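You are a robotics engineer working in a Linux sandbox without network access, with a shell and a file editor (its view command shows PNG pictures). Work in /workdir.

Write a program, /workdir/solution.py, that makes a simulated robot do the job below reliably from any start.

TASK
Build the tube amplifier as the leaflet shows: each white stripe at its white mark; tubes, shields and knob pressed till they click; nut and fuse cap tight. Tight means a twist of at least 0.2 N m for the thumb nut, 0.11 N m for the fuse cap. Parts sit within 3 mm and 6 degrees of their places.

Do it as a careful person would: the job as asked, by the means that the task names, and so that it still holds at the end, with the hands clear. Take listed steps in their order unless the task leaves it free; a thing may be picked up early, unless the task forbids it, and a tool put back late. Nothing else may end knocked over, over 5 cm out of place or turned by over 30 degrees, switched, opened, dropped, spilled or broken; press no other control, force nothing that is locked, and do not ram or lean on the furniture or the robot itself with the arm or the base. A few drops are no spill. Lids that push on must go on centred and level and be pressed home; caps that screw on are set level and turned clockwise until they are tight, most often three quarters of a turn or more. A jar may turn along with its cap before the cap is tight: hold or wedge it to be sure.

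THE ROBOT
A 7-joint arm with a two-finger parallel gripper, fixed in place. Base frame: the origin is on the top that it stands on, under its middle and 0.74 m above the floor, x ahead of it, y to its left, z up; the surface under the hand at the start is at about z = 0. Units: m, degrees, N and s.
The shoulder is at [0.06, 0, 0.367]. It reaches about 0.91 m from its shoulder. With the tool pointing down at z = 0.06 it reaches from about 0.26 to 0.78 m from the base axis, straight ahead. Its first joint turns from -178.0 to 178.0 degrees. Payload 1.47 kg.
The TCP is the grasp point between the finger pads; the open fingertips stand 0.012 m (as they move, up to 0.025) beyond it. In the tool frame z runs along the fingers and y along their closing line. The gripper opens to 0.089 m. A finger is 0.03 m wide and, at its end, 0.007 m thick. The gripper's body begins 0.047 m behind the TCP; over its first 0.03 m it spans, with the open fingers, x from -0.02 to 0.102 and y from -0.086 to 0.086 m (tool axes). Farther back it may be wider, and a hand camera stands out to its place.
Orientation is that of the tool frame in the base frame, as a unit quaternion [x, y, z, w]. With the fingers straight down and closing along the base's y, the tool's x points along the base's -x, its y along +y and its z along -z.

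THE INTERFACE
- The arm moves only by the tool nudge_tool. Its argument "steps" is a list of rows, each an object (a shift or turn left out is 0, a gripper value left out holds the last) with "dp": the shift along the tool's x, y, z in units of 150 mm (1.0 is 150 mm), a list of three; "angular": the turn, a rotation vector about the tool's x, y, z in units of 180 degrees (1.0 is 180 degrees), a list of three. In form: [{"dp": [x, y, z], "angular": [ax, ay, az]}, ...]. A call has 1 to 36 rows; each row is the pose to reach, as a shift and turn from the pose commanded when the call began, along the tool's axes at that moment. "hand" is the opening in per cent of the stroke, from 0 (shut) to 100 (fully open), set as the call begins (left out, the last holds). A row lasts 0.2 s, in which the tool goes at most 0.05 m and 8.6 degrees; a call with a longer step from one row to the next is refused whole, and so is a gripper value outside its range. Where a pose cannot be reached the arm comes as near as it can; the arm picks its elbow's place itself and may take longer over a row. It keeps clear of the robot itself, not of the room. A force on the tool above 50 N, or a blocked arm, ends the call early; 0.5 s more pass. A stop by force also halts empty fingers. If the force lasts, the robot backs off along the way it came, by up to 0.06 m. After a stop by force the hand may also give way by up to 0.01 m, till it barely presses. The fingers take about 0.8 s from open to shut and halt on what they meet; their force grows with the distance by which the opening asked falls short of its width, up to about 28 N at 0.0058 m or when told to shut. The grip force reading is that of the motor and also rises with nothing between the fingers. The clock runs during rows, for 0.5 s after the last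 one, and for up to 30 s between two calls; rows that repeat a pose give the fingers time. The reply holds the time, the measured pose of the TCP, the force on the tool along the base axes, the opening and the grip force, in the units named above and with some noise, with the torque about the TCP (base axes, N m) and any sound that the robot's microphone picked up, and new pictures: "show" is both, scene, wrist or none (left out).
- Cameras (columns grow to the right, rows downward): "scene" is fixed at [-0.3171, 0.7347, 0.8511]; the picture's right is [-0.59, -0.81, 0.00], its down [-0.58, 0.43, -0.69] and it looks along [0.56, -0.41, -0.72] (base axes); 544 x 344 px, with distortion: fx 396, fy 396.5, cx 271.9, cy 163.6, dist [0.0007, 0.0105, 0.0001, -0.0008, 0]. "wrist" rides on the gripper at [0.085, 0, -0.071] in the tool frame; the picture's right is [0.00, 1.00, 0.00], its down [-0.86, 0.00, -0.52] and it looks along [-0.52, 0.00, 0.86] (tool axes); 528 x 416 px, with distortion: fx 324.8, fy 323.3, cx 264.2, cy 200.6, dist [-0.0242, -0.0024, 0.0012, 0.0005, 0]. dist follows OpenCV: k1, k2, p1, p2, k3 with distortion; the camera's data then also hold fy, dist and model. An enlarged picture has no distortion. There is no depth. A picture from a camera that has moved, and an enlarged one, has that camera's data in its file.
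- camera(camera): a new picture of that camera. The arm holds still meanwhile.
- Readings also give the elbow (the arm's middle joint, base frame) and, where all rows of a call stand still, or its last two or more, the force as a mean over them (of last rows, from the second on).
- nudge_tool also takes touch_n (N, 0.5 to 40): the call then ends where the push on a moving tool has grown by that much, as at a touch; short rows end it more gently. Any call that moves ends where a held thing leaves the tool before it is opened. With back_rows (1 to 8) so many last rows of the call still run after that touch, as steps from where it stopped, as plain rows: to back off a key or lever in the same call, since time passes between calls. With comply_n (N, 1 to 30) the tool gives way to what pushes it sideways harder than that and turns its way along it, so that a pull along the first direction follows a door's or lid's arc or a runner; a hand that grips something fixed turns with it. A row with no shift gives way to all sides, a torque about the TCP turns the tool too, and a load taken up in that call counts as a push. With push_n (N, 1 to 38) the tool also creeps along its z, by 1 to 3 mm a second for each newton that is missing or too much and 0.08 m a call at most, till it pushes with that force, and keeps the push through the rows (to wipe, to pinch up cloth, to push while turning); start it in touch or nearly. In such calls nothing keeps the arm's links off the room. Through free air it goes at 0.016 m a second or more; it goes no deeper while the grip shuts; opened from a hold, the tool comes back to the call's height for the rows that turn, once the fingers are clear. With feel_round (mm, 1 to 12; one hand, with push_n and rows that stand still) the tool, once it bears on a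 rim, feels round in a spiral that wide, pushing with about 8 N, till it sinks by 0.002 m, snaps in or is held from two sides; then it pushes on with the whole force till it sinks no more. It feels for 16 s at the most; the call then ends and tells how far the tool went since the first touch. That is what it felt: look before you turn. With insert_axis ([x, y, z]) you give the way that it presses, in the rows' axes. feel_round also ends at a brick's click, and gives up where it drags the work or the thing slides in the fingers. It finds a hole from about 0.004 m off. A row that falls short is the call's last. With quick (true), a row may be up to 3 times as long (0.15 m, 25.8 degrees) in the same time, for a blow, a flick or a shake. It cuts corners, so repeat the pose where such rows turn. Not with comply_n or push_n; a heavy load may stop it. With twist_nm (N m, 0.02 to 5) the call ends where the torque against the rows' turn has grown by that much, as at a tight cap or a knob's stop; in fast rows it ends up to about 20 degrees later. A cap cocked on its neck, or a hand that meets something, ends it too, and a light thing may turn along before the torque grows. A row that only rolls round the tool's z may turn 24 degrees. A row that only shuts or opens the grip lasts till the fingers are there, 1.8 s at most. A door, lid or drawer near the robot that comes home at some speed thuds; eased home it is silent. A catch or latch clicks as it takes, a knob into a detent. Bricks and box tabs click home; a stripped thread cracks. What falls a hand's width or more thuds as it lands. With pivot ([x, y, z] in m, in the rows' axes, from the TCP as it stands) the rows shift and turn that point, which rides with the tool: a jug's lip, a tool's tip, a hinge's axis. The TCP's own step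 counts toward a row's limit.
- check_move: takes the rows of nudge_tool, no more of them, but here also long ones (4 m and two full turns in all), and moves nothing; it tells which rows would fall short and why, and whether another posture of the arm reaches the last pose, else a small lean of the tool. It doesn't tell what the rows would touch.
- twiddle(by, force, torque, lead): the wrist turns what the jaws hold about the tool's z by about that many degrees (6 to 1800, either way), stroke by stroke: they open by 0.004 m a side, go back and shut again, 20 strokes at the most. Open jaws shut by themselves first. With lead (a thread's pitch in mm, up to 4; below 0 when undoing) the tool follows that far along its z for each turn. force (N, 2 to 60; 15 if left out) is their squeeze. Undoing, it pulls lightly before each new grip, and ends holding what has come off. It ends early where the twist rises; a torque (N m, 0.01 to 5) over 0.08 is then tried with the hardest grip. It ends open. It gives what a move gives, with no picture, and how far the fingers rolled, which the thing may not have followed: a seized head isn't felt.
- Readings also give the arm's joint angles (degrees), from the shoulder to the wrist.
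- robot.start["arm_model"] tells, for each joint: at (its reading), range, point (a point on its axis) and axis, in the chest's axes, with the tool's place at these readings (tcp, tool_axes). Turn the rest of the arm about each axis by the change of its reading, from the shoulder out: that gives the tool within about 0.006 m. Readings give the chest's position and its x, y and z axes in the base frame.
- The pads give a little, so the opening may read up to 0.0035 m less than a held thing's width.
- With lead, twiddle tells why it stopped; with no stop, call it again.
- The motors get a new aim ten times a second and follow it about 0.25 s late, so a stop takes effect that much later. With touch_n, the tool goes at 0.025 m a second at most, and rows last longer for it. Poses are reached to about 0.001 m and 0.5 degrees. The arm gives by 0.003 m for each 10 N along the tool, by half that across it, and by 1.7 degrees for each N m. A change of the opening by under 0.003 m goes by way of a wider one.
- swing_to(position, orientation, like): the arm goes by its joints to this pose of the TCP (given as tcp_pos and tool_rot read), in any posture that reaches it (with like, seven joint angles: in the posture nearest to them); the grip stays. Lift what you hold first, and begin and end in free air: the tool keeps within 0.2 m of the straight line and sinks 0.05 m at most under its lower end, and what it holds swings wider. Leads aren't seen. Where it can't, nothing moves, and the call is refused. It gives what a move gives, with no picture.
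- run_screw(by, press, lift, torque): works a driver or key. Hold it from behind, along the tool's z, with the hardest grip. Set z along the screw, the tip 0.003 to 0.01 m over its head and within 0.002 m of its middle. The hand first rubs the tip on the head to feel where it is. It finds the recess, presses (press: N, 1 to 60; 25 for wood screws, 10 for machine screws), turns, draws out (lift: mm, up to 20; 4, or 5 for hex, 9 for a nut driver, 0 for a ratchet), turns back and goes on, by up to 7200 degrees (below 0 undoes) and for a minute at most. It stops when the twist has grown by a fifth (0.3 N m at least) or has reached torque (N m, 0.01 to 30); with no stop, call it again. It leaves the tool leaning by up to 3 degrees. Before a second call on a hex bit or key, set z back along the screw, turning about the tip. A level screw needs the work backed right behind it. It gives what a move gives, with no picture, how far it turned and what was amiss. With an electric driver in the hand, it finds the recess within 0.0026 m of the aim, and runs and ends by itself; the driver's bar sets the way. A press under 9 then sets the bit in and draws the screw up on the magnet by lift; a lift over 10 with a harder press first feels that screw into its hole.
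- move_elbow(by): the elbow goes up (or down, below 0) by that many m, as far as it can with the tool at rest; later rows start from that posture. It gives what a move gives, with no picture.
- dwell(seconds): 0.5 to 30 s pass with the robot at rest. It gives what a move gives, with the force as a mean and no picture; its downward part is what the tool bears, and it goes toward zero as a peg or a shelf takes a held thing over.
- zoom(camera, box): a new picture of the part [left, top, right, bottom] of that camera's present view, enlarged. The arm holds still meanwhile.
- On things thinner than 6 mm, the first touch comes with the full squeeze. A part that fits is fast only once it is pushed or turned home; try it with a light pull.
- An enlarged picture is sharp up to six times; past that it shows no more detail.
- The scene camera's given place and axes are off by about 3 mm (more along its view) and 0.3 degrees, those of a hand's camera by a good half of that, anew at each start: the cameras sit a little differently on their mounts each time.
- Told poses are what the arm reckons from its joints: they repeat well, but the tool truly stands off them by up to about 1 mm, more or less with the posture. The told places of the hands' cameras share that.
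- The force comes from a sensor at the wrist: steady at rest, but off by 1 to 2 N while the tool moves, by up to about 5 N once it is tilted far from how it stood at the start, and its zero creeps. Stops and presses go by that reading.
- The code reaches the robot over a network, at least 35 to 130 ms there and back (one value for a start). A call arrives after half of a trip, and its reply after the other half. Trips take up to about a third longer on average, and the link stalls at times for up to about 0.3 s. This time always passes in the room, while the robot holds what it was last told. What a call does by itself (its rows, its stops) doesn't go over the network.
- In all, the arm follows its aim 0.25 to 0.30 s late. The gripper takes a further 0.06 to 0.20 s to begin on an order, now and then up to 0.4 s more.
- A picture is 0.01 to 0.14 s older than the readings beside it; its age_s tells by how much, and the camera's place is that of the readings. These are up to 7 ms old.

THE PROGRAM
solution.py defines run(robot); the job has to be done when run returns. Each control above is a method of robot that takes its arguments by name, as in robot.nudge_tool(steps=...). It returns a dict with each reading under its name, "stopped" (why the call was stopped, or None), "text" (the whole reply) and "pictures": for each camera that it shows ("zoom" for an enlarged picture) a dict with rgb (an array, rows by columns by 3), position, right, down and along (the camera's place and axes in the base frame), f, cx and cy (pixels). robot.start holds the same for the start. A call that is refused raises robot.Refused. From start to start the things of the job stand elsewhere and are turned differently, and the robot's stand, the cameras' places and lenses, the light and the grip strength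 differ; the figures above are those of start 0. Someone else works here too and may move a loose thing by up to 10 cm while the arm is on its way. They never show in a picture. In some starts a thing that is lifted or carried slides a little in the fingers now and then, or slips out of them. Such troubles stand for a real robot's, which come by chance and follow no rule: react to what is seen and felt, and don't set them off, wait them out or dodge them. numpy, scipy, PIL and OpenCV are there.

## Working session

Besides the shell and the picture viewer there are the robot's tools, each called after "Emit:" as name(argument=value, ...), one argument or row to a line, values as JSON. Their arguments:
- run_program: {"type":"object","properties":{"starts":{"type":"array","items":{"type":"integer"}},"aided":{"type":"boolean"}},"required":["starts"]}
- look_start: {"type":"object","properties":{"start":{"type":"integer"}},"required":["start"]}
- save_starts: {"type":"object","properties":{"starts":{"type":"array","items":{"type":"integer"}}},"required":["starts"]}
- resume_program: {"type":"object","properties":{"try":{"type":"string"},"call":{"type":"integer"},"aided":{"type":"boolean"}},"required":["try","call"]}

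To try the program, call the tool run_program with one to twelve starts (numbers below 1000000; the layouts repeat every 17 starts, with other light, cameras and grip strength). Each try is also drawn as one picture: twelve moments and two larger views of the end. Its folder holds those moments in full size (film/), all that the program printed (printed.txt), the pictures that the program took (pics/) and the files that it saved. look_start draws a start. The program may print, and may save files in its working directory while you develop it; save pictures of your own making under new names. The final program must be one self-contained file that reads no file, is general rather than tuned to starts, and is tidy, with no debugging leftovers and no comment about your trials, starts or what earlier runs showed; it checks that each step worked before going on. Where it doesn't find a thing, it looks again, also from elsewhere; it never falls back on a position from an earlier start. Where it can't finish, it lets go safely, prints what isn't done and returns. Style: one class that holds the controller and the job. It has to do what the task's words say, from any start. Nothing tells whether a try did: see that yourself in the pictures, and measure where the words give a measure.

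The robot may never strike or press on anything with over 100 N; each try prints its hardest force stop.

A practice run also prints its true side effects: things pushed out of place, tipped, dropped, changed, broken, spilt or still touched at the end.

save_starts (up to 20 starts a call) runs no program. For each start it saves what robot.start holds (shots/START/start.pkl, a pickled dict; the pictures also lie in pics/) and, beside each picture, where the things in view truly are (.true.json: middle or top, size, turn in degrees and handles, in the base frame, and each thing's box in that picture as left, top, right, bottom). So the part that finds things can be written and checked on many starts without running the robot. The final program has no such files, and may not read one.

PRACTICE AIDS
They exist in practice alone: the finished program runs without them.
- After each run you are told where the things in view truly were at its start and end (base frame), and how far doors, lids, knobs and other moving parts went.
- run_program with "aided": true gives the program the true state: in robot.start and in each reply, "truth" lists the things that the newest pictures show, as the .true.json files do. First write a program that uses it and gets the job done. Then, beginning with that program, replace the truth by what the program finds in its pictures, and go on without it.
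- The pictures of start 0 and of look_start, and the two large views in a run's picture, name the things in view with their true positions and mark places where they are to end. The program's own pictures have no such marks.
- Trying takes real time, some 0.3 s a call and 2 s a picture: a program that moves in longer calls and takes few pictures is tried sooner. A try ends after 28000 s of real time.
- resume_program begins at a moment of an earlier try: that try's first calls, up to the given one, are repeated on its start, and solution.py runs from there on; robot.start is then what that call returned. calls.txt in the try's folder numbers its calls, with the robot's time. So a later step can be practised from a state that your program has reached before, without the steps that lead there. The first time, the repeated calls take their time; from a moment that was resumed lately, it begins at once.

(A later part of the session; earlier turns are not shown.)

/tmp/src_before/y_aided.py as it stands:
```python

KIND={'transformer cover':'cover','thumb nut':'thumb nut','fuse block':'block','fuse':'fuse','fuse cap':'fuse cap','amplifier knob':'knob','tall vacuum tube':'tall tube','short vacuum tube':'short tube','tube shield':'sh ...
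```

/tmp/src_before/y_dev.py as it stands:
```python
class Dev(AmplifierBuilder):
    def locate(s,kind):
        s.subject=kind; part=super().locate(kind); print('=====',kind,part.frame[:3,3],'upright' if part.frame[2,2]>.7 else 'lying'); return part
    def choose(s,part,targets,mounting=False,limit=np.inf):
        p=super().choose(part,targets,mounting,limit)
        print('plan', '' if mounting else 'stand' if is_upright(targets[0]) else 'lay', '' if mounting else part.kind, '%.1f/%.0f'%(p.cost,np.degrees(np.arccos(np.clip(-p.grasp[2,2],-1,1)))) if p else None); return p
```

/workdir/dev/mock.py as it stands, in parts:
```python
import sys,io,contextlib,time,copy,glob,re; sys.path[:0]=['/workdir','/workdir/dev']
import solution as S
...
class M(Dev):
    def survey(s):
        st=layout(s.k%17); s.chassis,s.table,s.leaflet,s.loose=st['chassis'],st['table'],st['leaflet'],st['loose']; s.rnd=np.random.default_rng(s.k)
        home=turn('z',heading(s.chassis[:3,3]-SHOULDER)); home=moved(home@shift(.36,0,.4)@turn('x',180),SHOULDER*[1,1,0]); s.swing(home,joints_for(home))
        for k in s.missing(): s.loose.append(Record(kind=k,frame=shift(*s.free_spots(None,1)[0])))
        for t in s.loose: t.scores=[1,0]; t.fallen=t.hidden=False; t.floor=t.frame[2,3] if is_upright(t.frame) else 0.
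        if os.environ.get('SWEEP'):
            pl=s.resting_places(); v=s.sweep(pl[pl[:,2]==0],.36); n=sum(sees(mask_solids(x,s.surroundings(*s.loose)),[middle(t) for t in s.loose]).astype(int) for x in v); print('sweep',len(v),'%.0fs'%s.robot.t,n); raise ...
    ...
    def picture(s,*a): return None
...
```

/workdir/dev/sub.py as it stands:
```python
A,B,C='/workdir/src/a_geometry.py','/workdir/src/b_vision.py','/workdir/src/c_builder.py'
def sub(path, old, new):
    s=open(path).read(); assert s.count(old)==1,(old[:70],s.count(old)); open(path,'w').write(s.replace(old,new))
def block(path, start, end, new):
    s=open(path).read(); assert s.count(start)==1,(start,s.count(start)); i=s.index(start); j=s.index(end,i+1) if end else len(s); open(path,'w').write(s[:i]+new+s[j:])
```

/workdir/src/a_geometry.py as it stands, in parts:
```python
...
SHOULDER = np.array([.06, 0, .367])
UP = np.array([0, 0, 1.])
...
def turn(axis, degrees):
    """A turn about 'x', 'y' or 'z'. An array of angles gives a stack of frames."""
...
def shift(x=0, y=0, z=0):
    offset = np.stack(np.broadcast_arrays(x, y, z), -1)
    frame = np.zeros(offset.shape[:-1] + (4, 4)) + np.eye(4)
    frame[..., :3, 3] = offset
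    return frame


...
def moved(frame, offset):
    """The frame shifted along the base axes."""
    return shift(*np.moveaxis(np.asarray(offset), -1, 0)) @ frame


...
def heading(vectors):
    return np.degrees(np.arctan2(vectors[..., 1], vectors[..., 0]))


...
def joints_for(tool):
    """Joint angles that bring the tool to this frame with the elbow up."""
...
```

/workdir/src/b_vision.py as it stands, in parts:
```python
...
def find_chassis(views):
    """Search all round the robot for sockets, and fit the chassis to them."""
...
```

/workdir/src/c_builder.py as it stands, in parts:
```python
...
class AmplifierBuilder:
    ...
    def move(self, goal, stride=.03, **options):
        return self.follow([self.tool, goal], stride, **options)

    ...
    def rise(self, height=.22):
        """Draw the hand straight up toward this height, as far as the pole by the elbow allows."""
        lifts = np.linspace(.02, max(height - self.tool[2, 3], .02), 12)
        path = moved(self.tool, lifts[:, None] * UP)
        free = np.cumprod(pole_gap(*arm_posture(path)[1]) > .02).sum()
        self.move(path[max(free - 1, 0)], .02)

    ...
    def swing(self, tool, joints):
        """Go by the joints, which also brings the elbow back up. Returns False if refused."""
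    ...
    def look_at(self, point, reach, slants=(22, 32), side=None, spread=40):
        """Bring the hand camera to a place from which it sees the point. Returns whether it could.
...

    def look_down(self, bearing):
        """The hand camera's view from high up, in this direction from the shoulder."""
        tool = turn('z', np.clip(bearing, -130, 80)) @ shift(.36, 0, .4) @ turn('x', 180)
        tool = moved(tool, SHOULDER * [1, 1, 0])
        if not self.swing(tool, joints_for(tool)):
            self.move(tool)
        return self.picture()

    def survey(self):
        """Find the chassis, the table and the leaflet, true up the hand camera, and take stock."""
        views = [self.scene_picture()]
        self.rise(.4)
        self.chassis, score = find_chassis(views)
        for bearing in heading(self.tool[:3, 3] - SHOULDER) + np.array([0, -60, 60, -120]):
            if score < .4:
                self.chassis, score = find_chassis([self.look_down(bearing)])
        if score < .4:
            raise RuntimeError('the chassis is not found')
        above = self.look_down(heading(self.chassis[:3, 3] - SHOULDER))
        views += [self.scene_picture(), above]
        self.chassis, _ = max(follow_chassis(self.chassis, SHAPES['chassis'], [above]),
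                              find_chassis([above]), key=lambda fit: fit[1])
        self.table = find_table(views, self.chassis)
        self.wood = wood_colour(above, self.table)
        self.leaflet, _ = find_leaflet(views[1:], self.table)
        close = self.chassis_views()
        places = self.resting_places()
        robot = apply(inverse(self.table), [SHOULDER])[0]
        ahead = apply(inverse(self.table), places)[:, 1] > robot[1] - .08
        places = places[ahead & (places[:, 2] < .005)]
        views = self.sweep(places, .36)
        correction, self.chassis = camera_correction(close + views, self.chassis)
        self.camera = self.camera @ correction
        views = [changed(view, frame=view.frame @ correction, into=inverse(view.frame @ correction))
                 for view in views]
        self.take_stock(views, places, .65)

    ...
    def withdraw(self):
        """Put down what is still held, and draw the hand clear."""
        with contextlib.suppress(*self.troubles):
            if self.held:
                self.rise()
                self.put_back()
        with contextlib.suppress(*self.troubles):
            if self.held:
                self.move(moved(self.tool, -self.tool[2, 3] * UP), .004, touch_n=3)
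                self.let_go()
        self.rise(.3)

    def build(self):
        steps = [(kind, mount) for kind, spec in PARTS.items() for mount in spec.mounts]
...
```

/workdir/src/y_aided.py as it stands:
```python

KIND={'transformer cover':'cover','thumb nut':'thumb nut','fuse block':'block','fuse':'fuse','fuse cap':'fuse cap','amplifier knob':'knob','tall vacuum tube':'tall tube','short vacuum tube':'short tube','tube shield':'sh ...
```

```bash
cd /workdir; cat src/b_vision.py | sed -n 1,330p
```

```text
# ---------------------------------------------------------------- pictures

def project(view, points):
    """Pixel places of points, and their depths."""
    x, y, depth = np.moveaxis(apply(view.into, points), -1, 0)
    depth = np.maximum(depth, 1e-3)
    return np.stack([x, y], -1) / depth[..., None] * view.focal + view.centre, depth


def sample(image, pixels, outside=0.):
    """The image's values at these pixel places."""
    flat = pixels.reshape(-1, 2).astype(np.float32)
    grid = np.resize(flat, (len(flat) // 1000 + 1, 1000, 2))
    values = cv2.remap(image, grid, None, cv2.INTER_LINEAR, borderValue=(outside,) * 4)
    values = values.reshape((-1,) + image.shape[2:])[:len(flat)]
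    return values.reshape(pixels.shape[:-1] + image.shape[2:])


def told_frame(picture):
    frame = shift(*picture['position'])
    frame[:3, :3] = Rotation.from_matrix(
        np.column_stack([picture[key] for key in ('right', 'down', 'along')])).as_matrix()
    return frame


def make_view(picture, frame, wood):
    """A picture without distortion, taken from this frame. `wood` is the table's colour."""
    focal = np.array([picture['f'], picture.get('fy', picture['f'])])
    centre = np.array([picture['cx'], picture['cy']]) - .5
    rgb = np.asarray(picture['rgb'], np.float32)
    seen = np.ones(rgb.shape[:2], np.float32)
    if picture.get('dist') is not None:
        matrix = np.array([[focal[0], 0, centre[0]], [0, focal[1], centre[1]], [0, 0, 1]])
        rgb, seen = (cv2.undistort(image, matrix, np.array(picture['dist'], float))
                     for image in (rgb, seen))
    red, green, blue = np.moveaxis(np.log(blur(rgb, .6) + 8), -1, 0)
    inside = cv2.erode(np.uint8(seen > .99), np.ones((5, 5)), borderValue=0)
    return Record(tone=np.float32(np.dstack([red - green, blue - green, green])), wood=wood,
                  frame=frame, into=inverse(frame), focal=focal, centre=centre,
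                  size=np.array(seen.shape[::-1]), limit=np.float32(9 * inside), maps={})


def changed(record, **fields):
    return Record(**{**vars(record), **fields})


def sees(view, points):
    """Which points the view shows."""
    pixels, depths = project(view, points)
    return (.01 < depths) & (depths < sample(view.limit, pixels))


def blur(image, sigma):
    return cv2.GaussianBlur(image, (0, 0), sigma)


def mask_hand(view, tool, opening):
    """Mark the part of the view that the fingers hide."""
    tip = fingertip(opening)
    for side in (-1, 1):
        for sections in (((0, .007), (.022, .012), (.058, .028)), ((.055, .04), (.075, .045))):
            corners = [(x, side * (opening / 2 + y), tip - back) for back, thick in sections
                       for x in (-.015, .016) for y in (-.001, thick)]
            outline = cv2.convexHull(np.int32(project(view, apply(tool, corners))[0]))
            cv2.fillConvexPoly(view.limit, outline, 0)
    view.limit = cv2.erode(view.limit, np.ones((5, 5)))


def mask_solids(view, solids):
    """The view with a note, at each pixel, of how far it sees before a solid is in the way."""
    columns, rows = np.meshgrid(*(np.arange(1.5, size, 4) for size in view.size))
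    rays = np.dstack([(np.dstack([columns, rows]) - view.centre) / view.focal, 1 + 0 * rows])
    nearest = np.full(rows.shape, 9.)
    for solid in solids:
        local = solid.into @ view.frame
        half, ways = solid.half + [solid.corner, solid.corner, 0], rays @ local[:3, :3].T + 1e-9
        walls = [(side * half - local[:3, 3]) / ways for side in (-1, 1)]
        enter, leave = np.minimum(*walls).max(-1), np.maximum(*walls).min(-1)
        nearest = np.minimum(nearest, np.where((0 < enter) & (enter < leave), enter + .004, 9))
    nearest = cv2.resize(np.float32(nearest), view.size, interpolation=cv2.INTER_NEAREST)
    return changed(view, limit=np.minimum(view.limit, nearest), maps={})


def edge_map(view, grain):
    """The view's edges as doubled directions, at a grain given in pixels, and its depth limit."""
    grain = 2 ** (max(round(2 * np.log2(grain)), -1) / 2)
    if grain not in view.maps:
        sigma = max(.7, grain / 2)
        tone = blur(view.tone, sigma)
        across, down = (cv2.Sobel(tone, -1, *order) * np.float32([2.5, 2, 1]) * sigma ** .5 / 8
                        for order in ((1, 0), (0, 1)))
        xx, yy, xy = dot(across, across), dot(down, down), dot(across, down)
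        contrast = blur(xx + yy, 2 * sigma) + .035 ** 2
        edges = blur(np.dstack([xx - yy, 2 * xy]) / contrast[..., None], .8 * grain)
        view.maps = {**dict(list(view.maps.items())[-2:]),
                     grain: np.float32(np.dstack([edges, view.limit]))}
    return view.maps[grain]


# Shapes are given in millimetres. An edge sample is a row of: place, the stretch of edge that it
# stands for, and the normals of the two faces that meet there. A paint sample is a row of: place,
# normal, and how the colour differs from the table's wood (log of red and of blue over green).
WOOD = (.2, -.37)
GREY, BRASS, RED, BROWN, BEECH, CREAM = (
    (-.14, .27), (.11, -.7), (.55, .17), (.28, .1), (.08, 0), (-.07, .16))


def spokes(count):
    """Evenly spaced directions round z, each with its tangent."""
    return turn('z', np.arange(count) * 360 / count)[:, :3, :2].swapaxes(1, 2)


def edge(start, end, first=UP, second=UP, weight=1., count=6):
    stretch = (np.array(end) - start) / count
    return [[*(start + (k + .5) * stretch), *(weight * stretch), *first, *second]
            for k in range(count)]


def ring(radius, z, first=UP, second=None, weight=1., at=(0, 0), count=16):
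    """A circle where a flat face meets the round side, or else the second face."""
    return [[*(radius * out + [*at, z]), *(weight * 2 * np.pi * radius / count * along), *first,
             *(out if second is None else second)] for out, along in spokes(count)]


def flanks(radius, low, high, weight=1.):
    """The outline of a round side, for an eye toward x."""
    return [row for y in (-radius, radius) for row in edge(
        (.09 * radius, y, low), (.09 * radius, y, high), (1, 0, 0), (1, 0, 0), weight, 5)]


def drum(radius, low, high, weight=1.):
    return (ring(radius, low, -UP, weight=weight) + flanks(radius, low, high, weight)
            + ring(radius, high, weight=weight))


def button(radius, height):
    """A drum with a groove under its bevelled top."""
    return (ring(radius, .3, -UP) + flanks(radius, .3, height - 2.6)
            + ring(radius, height - 2.6, weight=.7) + ring(radius - .3, height - 1.3, weight=.5)
            + ring(radius - 1.3, height, UP, UP, .7))


def cuboid(size_x, size_y, low, high, at=(0, 0), weight=1.):
    half, rows = np.array([size_x, size_y, 0]) / 2, []
    for out, along in spokes(4):
        first, last = ((out + side * along) * half + [*at, 0] for side in (-1, 1))
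        rows += edge(first + high * UP, last + high * UP, out, UP, weight)
        rows += edge(first + low * UP, last + low * UP, out, -UP, weight / 2, 3)
        rows += edge(last + low * UP, last + high * UP, out, along, weight, 3)
    return rows


def top_paint(colour, radius, z, at=(0, 0), count=4, face=UP):
    return [[*(radius * out + [*at, z]), *face, *colour]
            for out in turn('z', 45 + np.arange(count) * 360 / count)[:, :3, 0]]


def side_paint(colour, radius, *heights):
    return [[*(radius * out + z * UP), *(out - .4 * np.array([1, 0, 0])), *colour]
            for z in heights for out in turn('z', [-35, 35])[:, :3, 0]]


def wall_paint(colour, spots, *heights):
    """Paint on glossy walls, which show their own colour only when the thing lies on its side."""
    return [[*spot, z, *unit(np.array(spot)), -.9, *colour] for spot in spots for z in heights]


def shape(edges, paint, key, is_round=True):
    """`key` is the height of a spot on the axis near which the thing always shows edges."""
    edges, paint = np.array(edges, float), np.array(paint, float)
    edges[:, :6] /= 1000
    paint[:, :3] /= 1000
    return Record(edges=edges, paint=paint, key=key / 1000, is_round=is_round,
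                  total=length(edges[:, 3:6]).sum())


def tube(glass, plate, micas, getter, base):
    edges = (drum(15.3, 13.6, 30) + flanks(glass, 39, getter[1] - 6, .4) + flanks(plate, *micas, .7)
             + flanks(9.5, 2, 13, .3) + ring(*getter, UP, -UP, 1.3))
    for z in micas:
        edges += ring(.855 * glass, z, UP, -UP, .6)
    paint = top_paint(GREY, 4, getter[1] + 3) + side_paint(GREY, 4, *np.linspace(*micas, 4)[1:3])
    return shape(edges, paint + side_paint(base, 15.4, 17, 24), 31)


def chassis_shape(taken=()):
    """The chassis without the mounts that are taken."""
    def is_free(at):
        return all(length(np.array(at) - 1000 * np.array(mount)) > 5 for mount in taken)

    edges, paint = cuboid(269, 158.4, 49.9, 50, (.5, 0), .4), []
    for x, y in 1000 * np.array(PARTS['tall tube'].mounts + PARTS['short tube'].mounts):
        edges += cuboid(4.3, 9.3, 49.9, 50, (x, y - 25.9))[::2]
        if is_free((x, y)):
            edges += ring(16.7, 63, UP, UP, 2, (x, y))
            paint += top_paint(CREAM, 13, 63, (x, y))
    if is_free((46.8, -46.5)):
        edges += ring(8, 68.6, UP, UP, 2, (46.8, -46.5))
    size = (47, 61, 50, 104) if is_free((82.4, 35.8)) else (55, 69, 50, 108)
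    edges += cuboid(*size, (82.4, 35.8), .3) + cuboid(4.3, 9.3, 49.9, 50, (105.2, -23))
    return shape(edges, paint + top_paint(GREY, 15, 50, (-52, 3)), 63, False)


def slots(radius, width, low, high):
    """Three long openings in a round side."""
    rows = []
    for face, along in spokes(3):
        ends = [radius * face + z * UP for z in (low, high)]
        for side in (-width / 2 * along, width / 2 * along):
            rows += edge(ends[0] + side + 2 * UP, ends[1] + side - 2 * UP, face, face)
        for end in ends:
            rows += edge(end - width / 4 * along, end + width / 4 * along, face, face, 3, 2)
    return rows


def leaflet_shape():
    corners = np.array([(-210, -94, 0), (210, -94, 0), (210, 48, 265), (-210, 48, 265)])
    front = (0, -.88, .47)
    edges = [row for k in range(4) for row in edge(corners[k - 1], corners[k], front, UP, count=16)]
    paint = [[*(row[:3] + .04 * (corners.mean(0) - row[:3])), *front, *GREY] for row in edges]
    return shape(edges, paint, 0, False)


SHAPES = {
    'cover': shape(cuboid(55, 69, 0, 57.6) + ring(3.6, 58, UP, UP, 2),
                   top_paint(RED, 24, 58, count=8) + top_paint(RED, 20, 0, face=-UP)
                   + wall_paint(RED, [(28, 0), (-28, 0), (0, 35), (0, -35)], 20, 40), 58, False),
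    'thumb nut': shape(drum(13.6, 3.5, 13.8) + ring(3.4, 13.8, UP, UP, count=8),
                       top_paint(BRASS, 8, 14) + top_paint(BRASS, 8, 0, face=-UP), 14),
    'fuse': shape(drum(3.1, .3, 6.8) + flanks(2.9, 7, 25) + drum(3.1, 24.9, 31.6),
                  top_paint(GREY, 0, 32, count=1) + side_paint(GREY, 2, 10, 20), 16),
    'fuse cap': shape(button(12.9, 25), top_paint(GREY, 7, 25) + side_paint(GREY, 12, 12)
                      + top_paint(GREY, 11, 0, face=-UP), 25),
    'knob': shape(button(15.7, 18.2), top_paint(BROWN, 9, 18) + side_paint(BROWN, 15, 8)
                  + top_paint(BROWN, 11, 0, face=-UP), 18),
    'tall tube': tube(17.9, 10.1, (41, 84.5), (12.7, 97.8), BROWN),
    'short tube': tube(14.1, 6, (41.2, 56.8), (9.9, 70.4), GREY),
    'shield': shape(ring(19.9, 77.6) + ring(17, 78, UP, UP) + flanks(19.8, 0, 78, .5)
                    + ring(19.9, 0, -UP, weight=.5), top_paint(GREY, 18.4, 78, count=8)
                    + wall_paint(GREY, [(19.5, 0)], 8, 16, 24, 72), 78),
    'block': shape(cuboid(44, 44, 0, 14), top_paint(BEECH, 20, 14, count=8), 14, False),
    'holder': shape(cuboid(124, 124, 0, 18) + [row for x, y in RACKS['holder'].holes for row in
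                                               ring(9.8, 18, UP, UP, 1.5, (1e3 * x, 1e3 * y), 8)],
                    top_paint(BEECH, 22, 18, count=8) + top_paint(BEECH, 72, 18), 18, False),
    'socket': shape(ring(16.7, 63, UP, UP), top_paint(CREAM, 11, 63), 63),
    'chassis': chassis_shape(),
    'leaflet': leaflet_shape(),
}
# The edges that tell a fallen part's top from its foot, or a fuse from a pair of lines.
MARKS = {kind: shape(edges, top_paint(GREY, 0, 0), 0, is_round) for kind, is_round, edges in (
    ('cover', False, ring(3.6, 58, UP, UP, 5)),
    ('thumb nut', True, ring(7.7, 0, -UP, -UP) + ring(4.4, 0, -UP, -UP)),
    ('fuse', True, [row for z in (.2, 6.8, 25.2, 31.8) for row in ring(3, z)]),
    ('fuse cap', True, ring(9, 0, -UP, -UP)),
    ('knob', True, ring(4.7, 0, -UP, -UP) + ring(3.2, 1, -UP, -UP)),
    ('shield', False, slots(19.4, 8, 34, 66)),
)}
FUSE_END = shape(drum(3.1, 24.9, 31.6), top_paint(GREY, 0, 32, count=1), 32)
# The least edge score of a part that sits in its place, and the score of a thing in plain sight.
SEATED = {'cover': .36, 'thumb nut': .4, 'fuse': .22, 'fuse cap': .28, 'knob': .34,
          'tall tube': .22, 'short tube': .2, 'shield': .36}
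PLAIN = {'holder': .85, 'block': .85, 'cover': 1., 'thumb nut': 1., 'fuse': .4, 'fuse cap': 1.,
         'knob': .85, 'tall tube': .55, 'short tube': .55, 'shield': .95}


def match(form, frames, views, grain):
    """How well the views show the shape at each of these frames: by its edges, by its colours."""
    if frames[..., 0, 0].size > 4000:
        chunks = np.array_split(frames.reshape(-1, 4, 4), frames[..., 0, 0].size // 3000 + 1)
        scores = np.hstack([match(form, chunk, views, grain) for chunk in chunks])
        return scores.reshape((2,) + frames.shape[:-2])
    stack, sums = frames.reshape(-1, 4, 4), np.zeros((4, frames[..., 0, 0].size))
    for view in views:
        pixels, depths = project(view, stack[:, :3, 3] + form.key * stack[:, :3, 2])
        near = (np.abs(pixels - view.size / 2) < view.size / 2
                + .04 * view.focal / np.maximum(depths, .1)[:, None]).all(-1) & (depths > .04)
        if not near.any():
            continue
        poses = stack[near]
        eyes = dot(poses[:, :3, :3].swapaxes(1, 2), (view.frame - poses)[:, None, :3, 3])
        if form.is_round:
            poses = poses @ turn('z', heading(eyes))
            eyes = np.c_[length(eyes[:, :2]), 0 * eyes[:, 1], eyes[:, 2]]
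        lens = np.c_[np.diag(view.focal), view.centre]
        lens = np.float32(np.vstack([lens, UP]) @ (view.into @ poses)[:, :3]).swapaxes(0, 1)
        edges = edge_map(view, grain * view.focal[0] / np.median(depths[near]))

        def facing(places, normals):
            return np.float32(eyes) @ np.float32(normals.T) > dot(places, normals)

        def look(image, places):
            x, y, depth = lens @ np.float32(np.c_[places, np.ones(len(places))].T)
            depth = np.maximum(depth, .01)
            x, y = x / depth, y / depth
            return x, y, depth, *cv2.split(cv2.remap(image, x, y, cv2.INTER_LINEAR))

        places, stretches, *normals = np.split(form.edges, 4, 1)
        x, y, depth, even, odd, limit = look(edges, places)
        dx, dy, dz = lens[..., :3] @ np.float32(stretches.T / view.focal[0])
        dx, dy = dx - x * dz, dy - y * dz
        size = np.sqrt(dx * dx + dy * dy) + 1e-9
        seen = (depth < limit) & (facing(places, normals[0]) | facing(places, normals[1]))
        sums[0, near] += (seen * (even * (dy * dy - dx * dx) - 2 * odd * dx * dy) / size).sum(1)
        sums[1, near] += (seen * size).sum(1)
        places, normals, colours = np.split(form.paint, [3, 6], 1)
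        x, y, depth, red, blue, _ = look(view.tone, places)
        seen = (depth < cv2.remap(view.limit, x, y, cv2.INTER_NEAREST)) & facing(places, normals)
        red, blue = red - view.wood[0], blue - view.wood[1]
        a, b = np.float32(colours.T / dot(colours, colours))
        along, across = red * a + blue * b, np.abs(red * b - blue * a)
        alike = np.clip(1.5 * along, -.5, 1) - np.clip(across, .3, 1.3)
        sums[2, near] += (seen * (alike + .3)).sum(1)
        sums[3, near] += seen.sum(1)
    scores = sums[::2] / (sums[1::2] + [[.4 * form.total], [.2 * len(form.paint)]])
    return scores.reshape((2,) + frames.shape[:-2])


def refine(form, frames, views, freedom, grains, axes=None):
    """Fit a stack of frames to the views. Returns the frames and their scores.

    `freedom` holds the first steps along and about x, y and z, in the base's or in other `axes`.
    """
    random, axes = np.random.default_rng(0), np.eye(3) if axes is None else axes[:3, :3]
    pivots = shift(*(frames[:, :3, 3] + form.key * frames[:, :3, 2]).T)[:, None]
    steps = np.diag(np.r_[freedom[:3], np.radians(freedom[3:])])
    mean, spread = np.zeros((len(frames), 1, 6)), np.array([steps] * len(frames))
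    count = 25 * np.count_nonzero(freedom)
    weights = np.log(count // 5 + .5) - np.log(np.arange(1, count // 5 + 1))
```

```bash
cd /workdir; cat src/b_vision.py | sed -n 330,640p
```

```text
    weights = np.log(count // 5 + .5) - np.log(np.arange(1, count // 5 + 1))
    weights = (weights / weights.sum())[:, None]

    def placed(changes):
        turns = spin((changes[..., 3:] @ axes.T).reshape(-1, 3)).reshape(changes.shape[:2] + (4, 4))
        return moved(pivots @ turns @ inverse(pivots) @ frames[:, None], changes[..., :3] @ axes.T)

    for grain in np.repeat(grains, 3):
        trials = random.normal(size=(count, spread.shape[1])) @ spread
        edges, colours = match(form, placed(mean + trials), views, grain)
        order = np.argsort(-edges - .1 * colours, 1)[:, :len(weights), None]
        best = np.take_along_axis(trials, order, 1)
        mean = mean + (weights * best).sum(1, keepdims=True)
        spread = np.concatenate([.9 * np.sqrt(weights) * best, .4 * spread], 1)
    frames = placed(mean)[:, 0]
    return frames, match(form, frames, views, .001)


def resting_frames(kind, pose):
    """The ways in which a thing rests on a flat place, with its key spot over the origin."""
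    form = SHAPES[kind]
    if pose == 'lying':
        spec, slope = PARTS[kind], 94 if kind == 'short tube' else 90
        sides = [(spec.width, 0)] + ([(spec.depth, 90)] if hasattr(spec, 'depth') else [])
        return np.vstack([shift(z=width / 2) @ turn('z', np.arange(0, 360, 10.)) @ turn('y', slope)
                          @ turn('z', roll) @ shift(z=-form.key) for width, roll in sides])
    frames = turn('z', np.arange(0, 1 if form.is_round else 180 if kind == 'cover' else 90, 9.))
    return frames @ shift(z=PARTS[kind].height) @ turn('x', 180) if pose == 'overturned' else frames


def poses_of(kind, tidy):
    """The poses in which a thing can rest outside a rack: as it is laid out, or after a fall."""
    if tidy or kind in RACKS:
        return {'tall tube': ['lying'], 'short tube': ['standing', 'lying'],
                'fuse': []}.get(kind, ['standing'])
    return ['standing', 'lying'] + ([] if 'tube' in kind or kind == 'fuse' else ['overturned'])


def likeness(thing):
    """How well the thing was seen: about 1 where it is truly there."""
    if thing.kind == 'fuse' and thing.fallen:
        return (thing.scores[0] - .12) / .3
    return (thing.scores[0] + .2 * thing.scores[1]) / PLAIN[thing.kind]


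def busy_map(view, scale):
    """How many edges lie round each pixel; `scale` is in pixels to the metre."""
    return blur(length(edge_map(view, .001 * scale)[..., :2]), .011 * scale)


def red_map(view, scale):
    """How much redder than wood the surroundings of each pixel are."""
    return blur(view.tone[..., 0] + view.tone[..., 1] - sum(view.wood), .011 * scale)


def spot_map(view, scale):
    """How much each pixel differs from all that lies 2 cm away, as a small thing does."""
    size, least = np.int32(view.size * 1000 / scale), .4
    tone = cv2.resize(blur(view.tone, .001 * scale), size) * np.float32([2.5, 2, 1])
    for x, y in 20 * turn('z', np.arange(0, 360, 10))[:, :2, 0]:
        other = cv2.warpAffine(tone, np.float32([[1, 0, x], [0, 1, y]]), size,
                               borderMode=cv2.BORDER_REPLICATE)
        least = np.minimum(least, np.sqrt(np.einsum('ijk,ijk->ij', tone - other, tone - other)))
    return cv2.resize(cv2.dilate(least, np.ones((5, 5))), view.size)


def likeliest(places, views, count, mapping):
    """The places that stand out most in these maps of the views."""
    total, seen = 0, .2
    for view in views:
        (pixels, depths), visible = project(view, places), sees(view, places)
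        if visible.any():
            image = mapping(view, view.focal[0] / np.median(depths[visible]))
            total, seen = total + visible * sample(image, pixels), seen + visible
    return np.argsort(-total / seen + np.zeros(len(places)))[:count]


def detect(kind, pose, places, views, count):
    """The likeliest things of a kind that rest on these places."""
    form, rests = SHAPES[kind], resting_frames(kind, pose)
    keys = places + apply(rests[0], [form.key * UP])
    if kind == 'fuse':
        places = places[likeliest(keys, views, 150, spot_map)]
        places = np.vstack([places + (x, y, 0) for x in (-.001, .001) for y in (-.001, .001)])
    elif kind in PARTS:
        places = places[likeliest(keys, views, max(len(places) // 10, 25000 // len(rests)),
                                  red_map if kind == 'cover' else busy_map)]
    elif kind in RACKS:
        places = places[::3]
    frames = shift(*places.T)[:, None] @ rests
    edges, colours = match(form, frames, views, {'fuse': .0012, 'holder': .004}.get(kind, .0025))
    scores, chosen, floors = edges + .12 * colours, [], []
    while len(chosen) < count and scores.max(initial=0) > 0:
        place, rest = np.unravel_index(scores.argmax(), scores.shape)
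        chosen.append(frames[place, rest])
        floors.append(places[place, 2])
        alike = (dot(rests[:, :3, 2], rests[rest, :3, 2]) > .8) | (kind == 'fuse')
        scores[np.ix_(length(places - places[place]) < .012, alike)] = 0
    if not chosen:
        return []
    grain = .001 if kind == 'fuse' else .002
    frames, scores = refine(form, np.array(chosen), views,
                            [grain, grain, 0, 0, 0, 4 * (len(rests) > 1)], (grain, grain / 2))
    return [Record(kind=kind, frame=frame, floor=floor, scores=score, fallen=False, hidden=False)
            for frame, floor, score in zip(frames, floors, scores.T)]


def settle(thing, views):
    """The thing as the views show it, shifted and turned a little on what it rests on."""
    form = SHAPES[thing.kind]
    turning = 0 if form.is_round and abs(thing.frame[2, 2]) > .99 else 2
    frames, scores = refine(form, thing.frame[None], views, [.002, .002, 0, 0, 0, turning],
                            (.002, .001, .0005))
    return changed(thing, frame=frames[0], scores=scores[:, 0])


def find_lean(part, views):
    """The part as it leans on something, where the views clearly show that; else as it is."""
    frames, scores = refine(SHAPES[part.kind], part.frame[None], views, [.003, .003, .002, 6, 6, 4],
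                            (.004, .003, .002, .001, .0005))
    leaning = changed(part, frame=frames[0], scores=scores[:, 0])
    return leaning if likeness(leaning) > max(likeness(part) + .2, .75) else part


def find_pose(part, views):
    """How a fallen part rests close to where it was seen. Its marks tell its top from its foot."""
    def worth(thing):
        if part.kind not in MARKS:
            return thing.scores[0]
        rolls = turn('z', np.arange(0, 120 if part.kind == 'shield' else 1, 4.))
        marks = match(MARKS[part.kind], thing.frame @ rolls, views, .0005)[0].max()
        hidden = thing.frame[2, 2] * (-1 if part.kind == 'cover' else 1) > .7
        return thing.scores[0] + (marks if part.kind == 'fuse' else marks - .25 * (not hidden))

    height = PARTS[part.kind].height
    ticks = np.arange(-.6 * height - .014, .6 * height + .015, .004)
    places = [(*(middle(part)[:2] + (x, y)), part.floor) for x in ticks for y in ticks]
    frames = [thing.frame for pose in poses_of(part.kind, False)
              for thing in detect(part.kind, pose, np.array(places), views, 4)] + [part.frame]
    if part.kind in MARKS:
        frames += [frame @ shift(z=height) @ turn('x', 180) for frame in frames
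                   if part.kind != 'fuse' or not is_upright(frame)]
    return max((settle(changed(part, frame=frame), views) for frame in frames), key=worth)


def find_grip(kind, tool, grip, view):
    """How a part sits between the pads, as it may have slid from `grip`."""
    x, z, pitch = map(np.ravel, np.meshgrid(np.linspace(-.01, .01, 41), np.linspace(-.008, .02, 57),
                                            np.linspace(-8, 8, 11)))
    grips, slide = shift(x, 0, z) @ turn('y', pitch) @ grip, np.hypot(x, z)
    edges, _ = match(SHAPES[kind], tool @ grips, [view], .0005)
    doubt = np.minimum(15 * slide, .03) + slide + .00035 * np.abs(pitch) / PARTS[kind].height
    return grips[np.argmax(edges - doubt)]


def find_stripe(thing, views):
    """The turn about its axis that brings the thing's x to its white stripe, and the contrast."""
    yaws = np.arange(360.)
    outward = turn('z', yaws)[:, None, :3, 0]
    if thing.kind == 'knob':
        places, normals = outward * np.linspace(.008, .013, 6)[:, None] + .018 * UP, UP
    else:
        places, normals = outward * .0156 + np.linspace(.017, .029, 6)[:, None] * UP, outward
    places, normals = apply(thing.frame, places), normals @ thing.frame[:3, :3].T
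    total, weight = 0, .3
    for view in views:
        light = sample(view.tone[..., 2], project(view, places)[0])
        light = np.mean([np.roll(light, step, 0) for step in range(-4, 5)], 0)
        facing = dot(unit(view.frame[:3, 3] - places), normals)
        facing = np.clip(facing - .1, 0, 1) * sees(view, places)
        facing = np.minimum(np.roll(facing, 14, 0), np.roll(facing, -14, 0))
        beside = np.maximum(np.roll(light, 17, 0), np.roll(light, -17, 0))
        total, weight = total + (facing * (light - beside)).sum(1), weight + facing.sum(1)
    contrast = np.roll(total / weight, 180 - np.argmax(total / weight))
    peak = np.maximum(contrast - contrast.max() / 2, 0)[165:196]
    yaw = np.argmax(total / weight) + np.average(np.arange(-15, 16), weights=peak + 1e-9)
    return wrap(yaw), contrast.max()


def find_seat(part, views, play):
    """Where the views show a mounted part, up to `play` over or under its frame, and the score."""
    ticks = np.linspace(-.0015, .0015, 7)
    offsets = np.array(list(itertools.product(ticks, ticks, np.arange(-play, play + 1e-4, .001))))
    frames = moved(part.frame, offsets)
    edges, _ = match(FUSE_END if part.kind == 'fuse' else SHAPES[part.kind], frames, views, .0006)
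    return frames[np.argmax(edges - .045 / play * length(offsets))], edges.max()


def judge_seat(part, view):
    """Whether the view shows the part within 3 mm of its frame, and how far it is turned from it.

    The turn is None where the part has a stripe that the view does not show.
    """
    frame, score = find_seat(part, [view], .003)
    yaw, contrast = 0, 1
    if hasattr(PARTS[part.kind], 'mark'):
        yaw, contrast = find_stripe(changed(part, frame=frame), [view])
    return score > SEATED[part.kind], yaw if contrast > .3 else None


def best_fit(form, frames, views, grain):
    """The best of many frames for a large thing that stands on the table, and its edge score."""
    frames = frames.reshape(-1, 4, 4)
    edges, colours = match(form, frames, views, grain)
    frames, scores = refine(form, frames[np.argsort(-edges - .1 * colours)[:12]], views,
                            [grain, grain, 0, 0, 0, 1.5], (grain, grain / 2, .002))
    return frames[scores[0].argmax()], scores[0].max()


def find_chassis(views):
    """Search all round the robot for sockets, and fit the chassis to them."""
    ticks, views = np.arange(-.6, .6, .005), [mask_solids(view, STAND) for view in views]
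    places = np.array([(x, y, 0) for x in ticks for y in ticks if .1 < np.hypot(x, y) < .6])
    sockets = np.array([thing.frame for thing in detect('socket', 'standing', places, views, 24)])
    mounts = np.array(PARTS['tall tube'].mounts + PARTS['short tube'].mounts)
    poses = turn('z', np.arange(0, 360, 3.))[:, None] @ shift(*-mounts.T)
    return best_fit(SHAPES['chassis'], sockets[:, None, None] @ poses, views, .004)


def follow_chassis(chassis, form, views):
    """Where the chassis stands now, close to where it stood or else farther off, and the score."""
    (frame,), ((score,), _) = refine(form, chassis[None], views, [.002, .002, 0, 0, 0, 1],
                                     (.002, .001, .0005))
    if score > .35:
        return frame, score
    ticks = np.arange(-.1, .101, .007)
    places = shift(*np.meshgrid(ticks, ticks))[..., None, :, :]
    return best_fit(form, chassis @ places @ turn('z', np.arange(-24, 25, 3)), views, .004)


def find_leaflet(views, table):
    ticks = np.arange(-.2, .2, .01)
    places = shift(*np.meshgrid(ticks, .25 + ticks / 2))[..., None, :, :]
    frames = table @ places @ turn('z', np.arange(-12, 13, 2))
    return best_fit(SHAPES['leaflet'], frames, views, .008)


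def camera_correction(views, chassis):
    """How the hand camera truly sits on its mount, from views of the chassis at rest.

    Returns that as a frame in the camera's told axes, and the frame of the chassis.
    """
    rows = [np.c_[np.zeros((6, 2)), np.diag([1 / .003] * 3 + [1 / .003] * 3), np.zeros(6)]]
    spot, yaws = shift(-.05, 0, .06), []
    for view in views:
        if not sees(view, apply(chassis @ spot, [(-.04, 0, 0), (.04, 0, 0), (0, .04, 0)])).all():
            continue
        (frame,), (edges, _) = refine(SHAPES['chassis'], chassis[None], [view],
                                      [.004, .004, .002, 0, 0, 1], (.003, .0015, .0007, .0004))
        if edges > .5:
            seen, axes = (view.into @ frame @ spot)[:3, 3], view.into[:3, :3]
            weight = (np.eye(3) - .75 * np.outer(unit(seen), unit(seen))) / (.001 * seen[2])
            rows.append(weight @ np.c_[axes[:, :2], -np.eye(3), np.cross(np.eye(3), seen),
                                       axes @ ((frame - chassis) @ spot)[:3, 3]])
            yaws.append(heading((inverse(chassis) @ frame)[:3, 0]))
    if len(yaws) < 3:
        raise RuntimeError('the chassis is not seen well enough')
    rows = np.vstack(rows)
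    fit = np.linalg.lstsq(rows[:, :-1], rows[:, -1], rcond=None)[0]
    return (shift(*fit[2:5]) @ spin(fit[5:]),
            shift(*fit[:2]) @ chassis @ spot @ turn('z', np.median(yaws)) @ inverse(spot))


def wood_colour(view, table):
    """The colour that the camera gives to the table top."""
    ticks = np.arange(-.45, .45, .01)
    places = apply(table, [(x, y / 2, 0) for x in ticks for y in ticks])
    colours = sample(view.tone, project(view, places[sees(view, places)])[0])[:, :2]
    return np.median(colours[colours[:, 1] <= np.median(colours[:, 1])], 0)


def blocked(point, eyes, solids):
    """From which of the eyes the point is hidden."""
    steps, ways = np.geomspace(.002, .3, 36)[:, None, None], eyes - point
    rays = point + np.minimum(steps, length(ways)[:, None] - .03) * unit(ways)
    return np.any([distance(rays, solid) < -.0005 for solid in solids], (0, 1))


def find_table(views, chassis):
    """The frame of the table top, which carries the chassis near its middle."""
    step = .005
    ticks = np.arange(-120, 121) * step
    grid = np.stack([*np.meshgrid(ticks, ticks), np.zeros((len(ticks),) * 2)], -1)
    warmth = [blur(np.exp(view.tone[..., 2]) * (view.tone[..., 0] - 2 * view.tone[..., 1]), 1)
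              for view in views]
    best = (-np.inf, None)
    for yaw in range(-36, 37):
        frame, profiles = chassis @ turn('z', yaw), np.zeros((2, len(ticks) - 4))
        for view, image in zip(views, warmth):
            top = sample(image, project(view, apply(frame, grid))[0], np.nan)
            for profile, part in zip(profiles, (top, top.T)):
                profile += np.nan_to_num(part[:, :-4] - part[:, 4:]).clip(-30, 30).sum(0)
        score, middle = 0, []
        for profile, size in zip(profiles, TABLE):
            span = round(size / step)
            centres = ticks[2:-2 - span] + size / 2
            fit = np.where(np.abs(centres) < .1, profile[span:] - profile[:-span], -np.inf)
            score += fit.max()
            middle.append(centres[fit.argmax()])
        best = max(best, (score, frame @ shift(*middle)), key=lambda entry: entry[0])
    return best[1]
```

```bash
cd /workdir; cat > dev/e3.py <<'E'
import sys; sys.path[:0]=['/workdir/dev']
from sub import *
block(C,'    def look_down(self','    def survey(self','''    def go_high(self, bearing):
        """Bring the hand high over the table, in this direction from the shoulder."""
        tool = turn('z', np.clip(bearing, -130, 80)) @ shift(.36, 0, .4) @ turn('x', 180)
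        tool = moved(tool, SHOULDER * [1, 1, 0])
        if not self.swing(tool, joints_for(tool)):
            self.move(tool)

''')
sub(C,'''                self.chassis, score = find_chassis([self.look_down(bearing)])
''','''                self.go_high(bearing)
                self.chassis, score = find_chassis([self.picture()])
''')
sub(C,'''        above = self.look_down(heading(self.chassis[:3, 3] - SHOULDER))
''','''        self.go_high(heading(self.chassis[:3, 3] - SHOULDER))
        above = self.picture()
''')
sub(C,'''        self.rise(.3)

    def build''','''        with contextlib.suppress(*self.troubles):
            self.rise(.3)
            if self.surveyed:
                self.look_at(self.chassis[:3, 3] + .06 * UP, .42)

    def build''')
E
python3 dev/e3.py; grep -n "look_down" src/*.py dev/mock*.py; dev/mk.sh y_aided.py y_dev.py; python3 dev/mock.py 3 15 | cut -c1-100,250-
```

```text
2188 /workdir/solution.py
3 18s cpu, 450 robot | cover  plan   0.3/8 | nut  plan   5.5/0 | fuse  plan   2.5/25 | cap  plan   6hield  plan   3.4/16 | shield  plan   1.2/8 All done. 
15 19s cpu, 473 robot | cover  plan   0.0/0 | nut  plan   4.5/0 | fuse  plan   0.3/8 | cap  plan   2ll 0.7/45 | tall  plan   0.3/8 | short  plan   1.0/16 az38 | short  plan   2.6/16 | shield  plan   4.8/25 | shield  plan   2.9/16 All done. 
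```

```bash
cd /workdir; dev/mk.sh y_aided.py y_dev.py z_log.py
```

```text
2231 /workdir/solution.py
```

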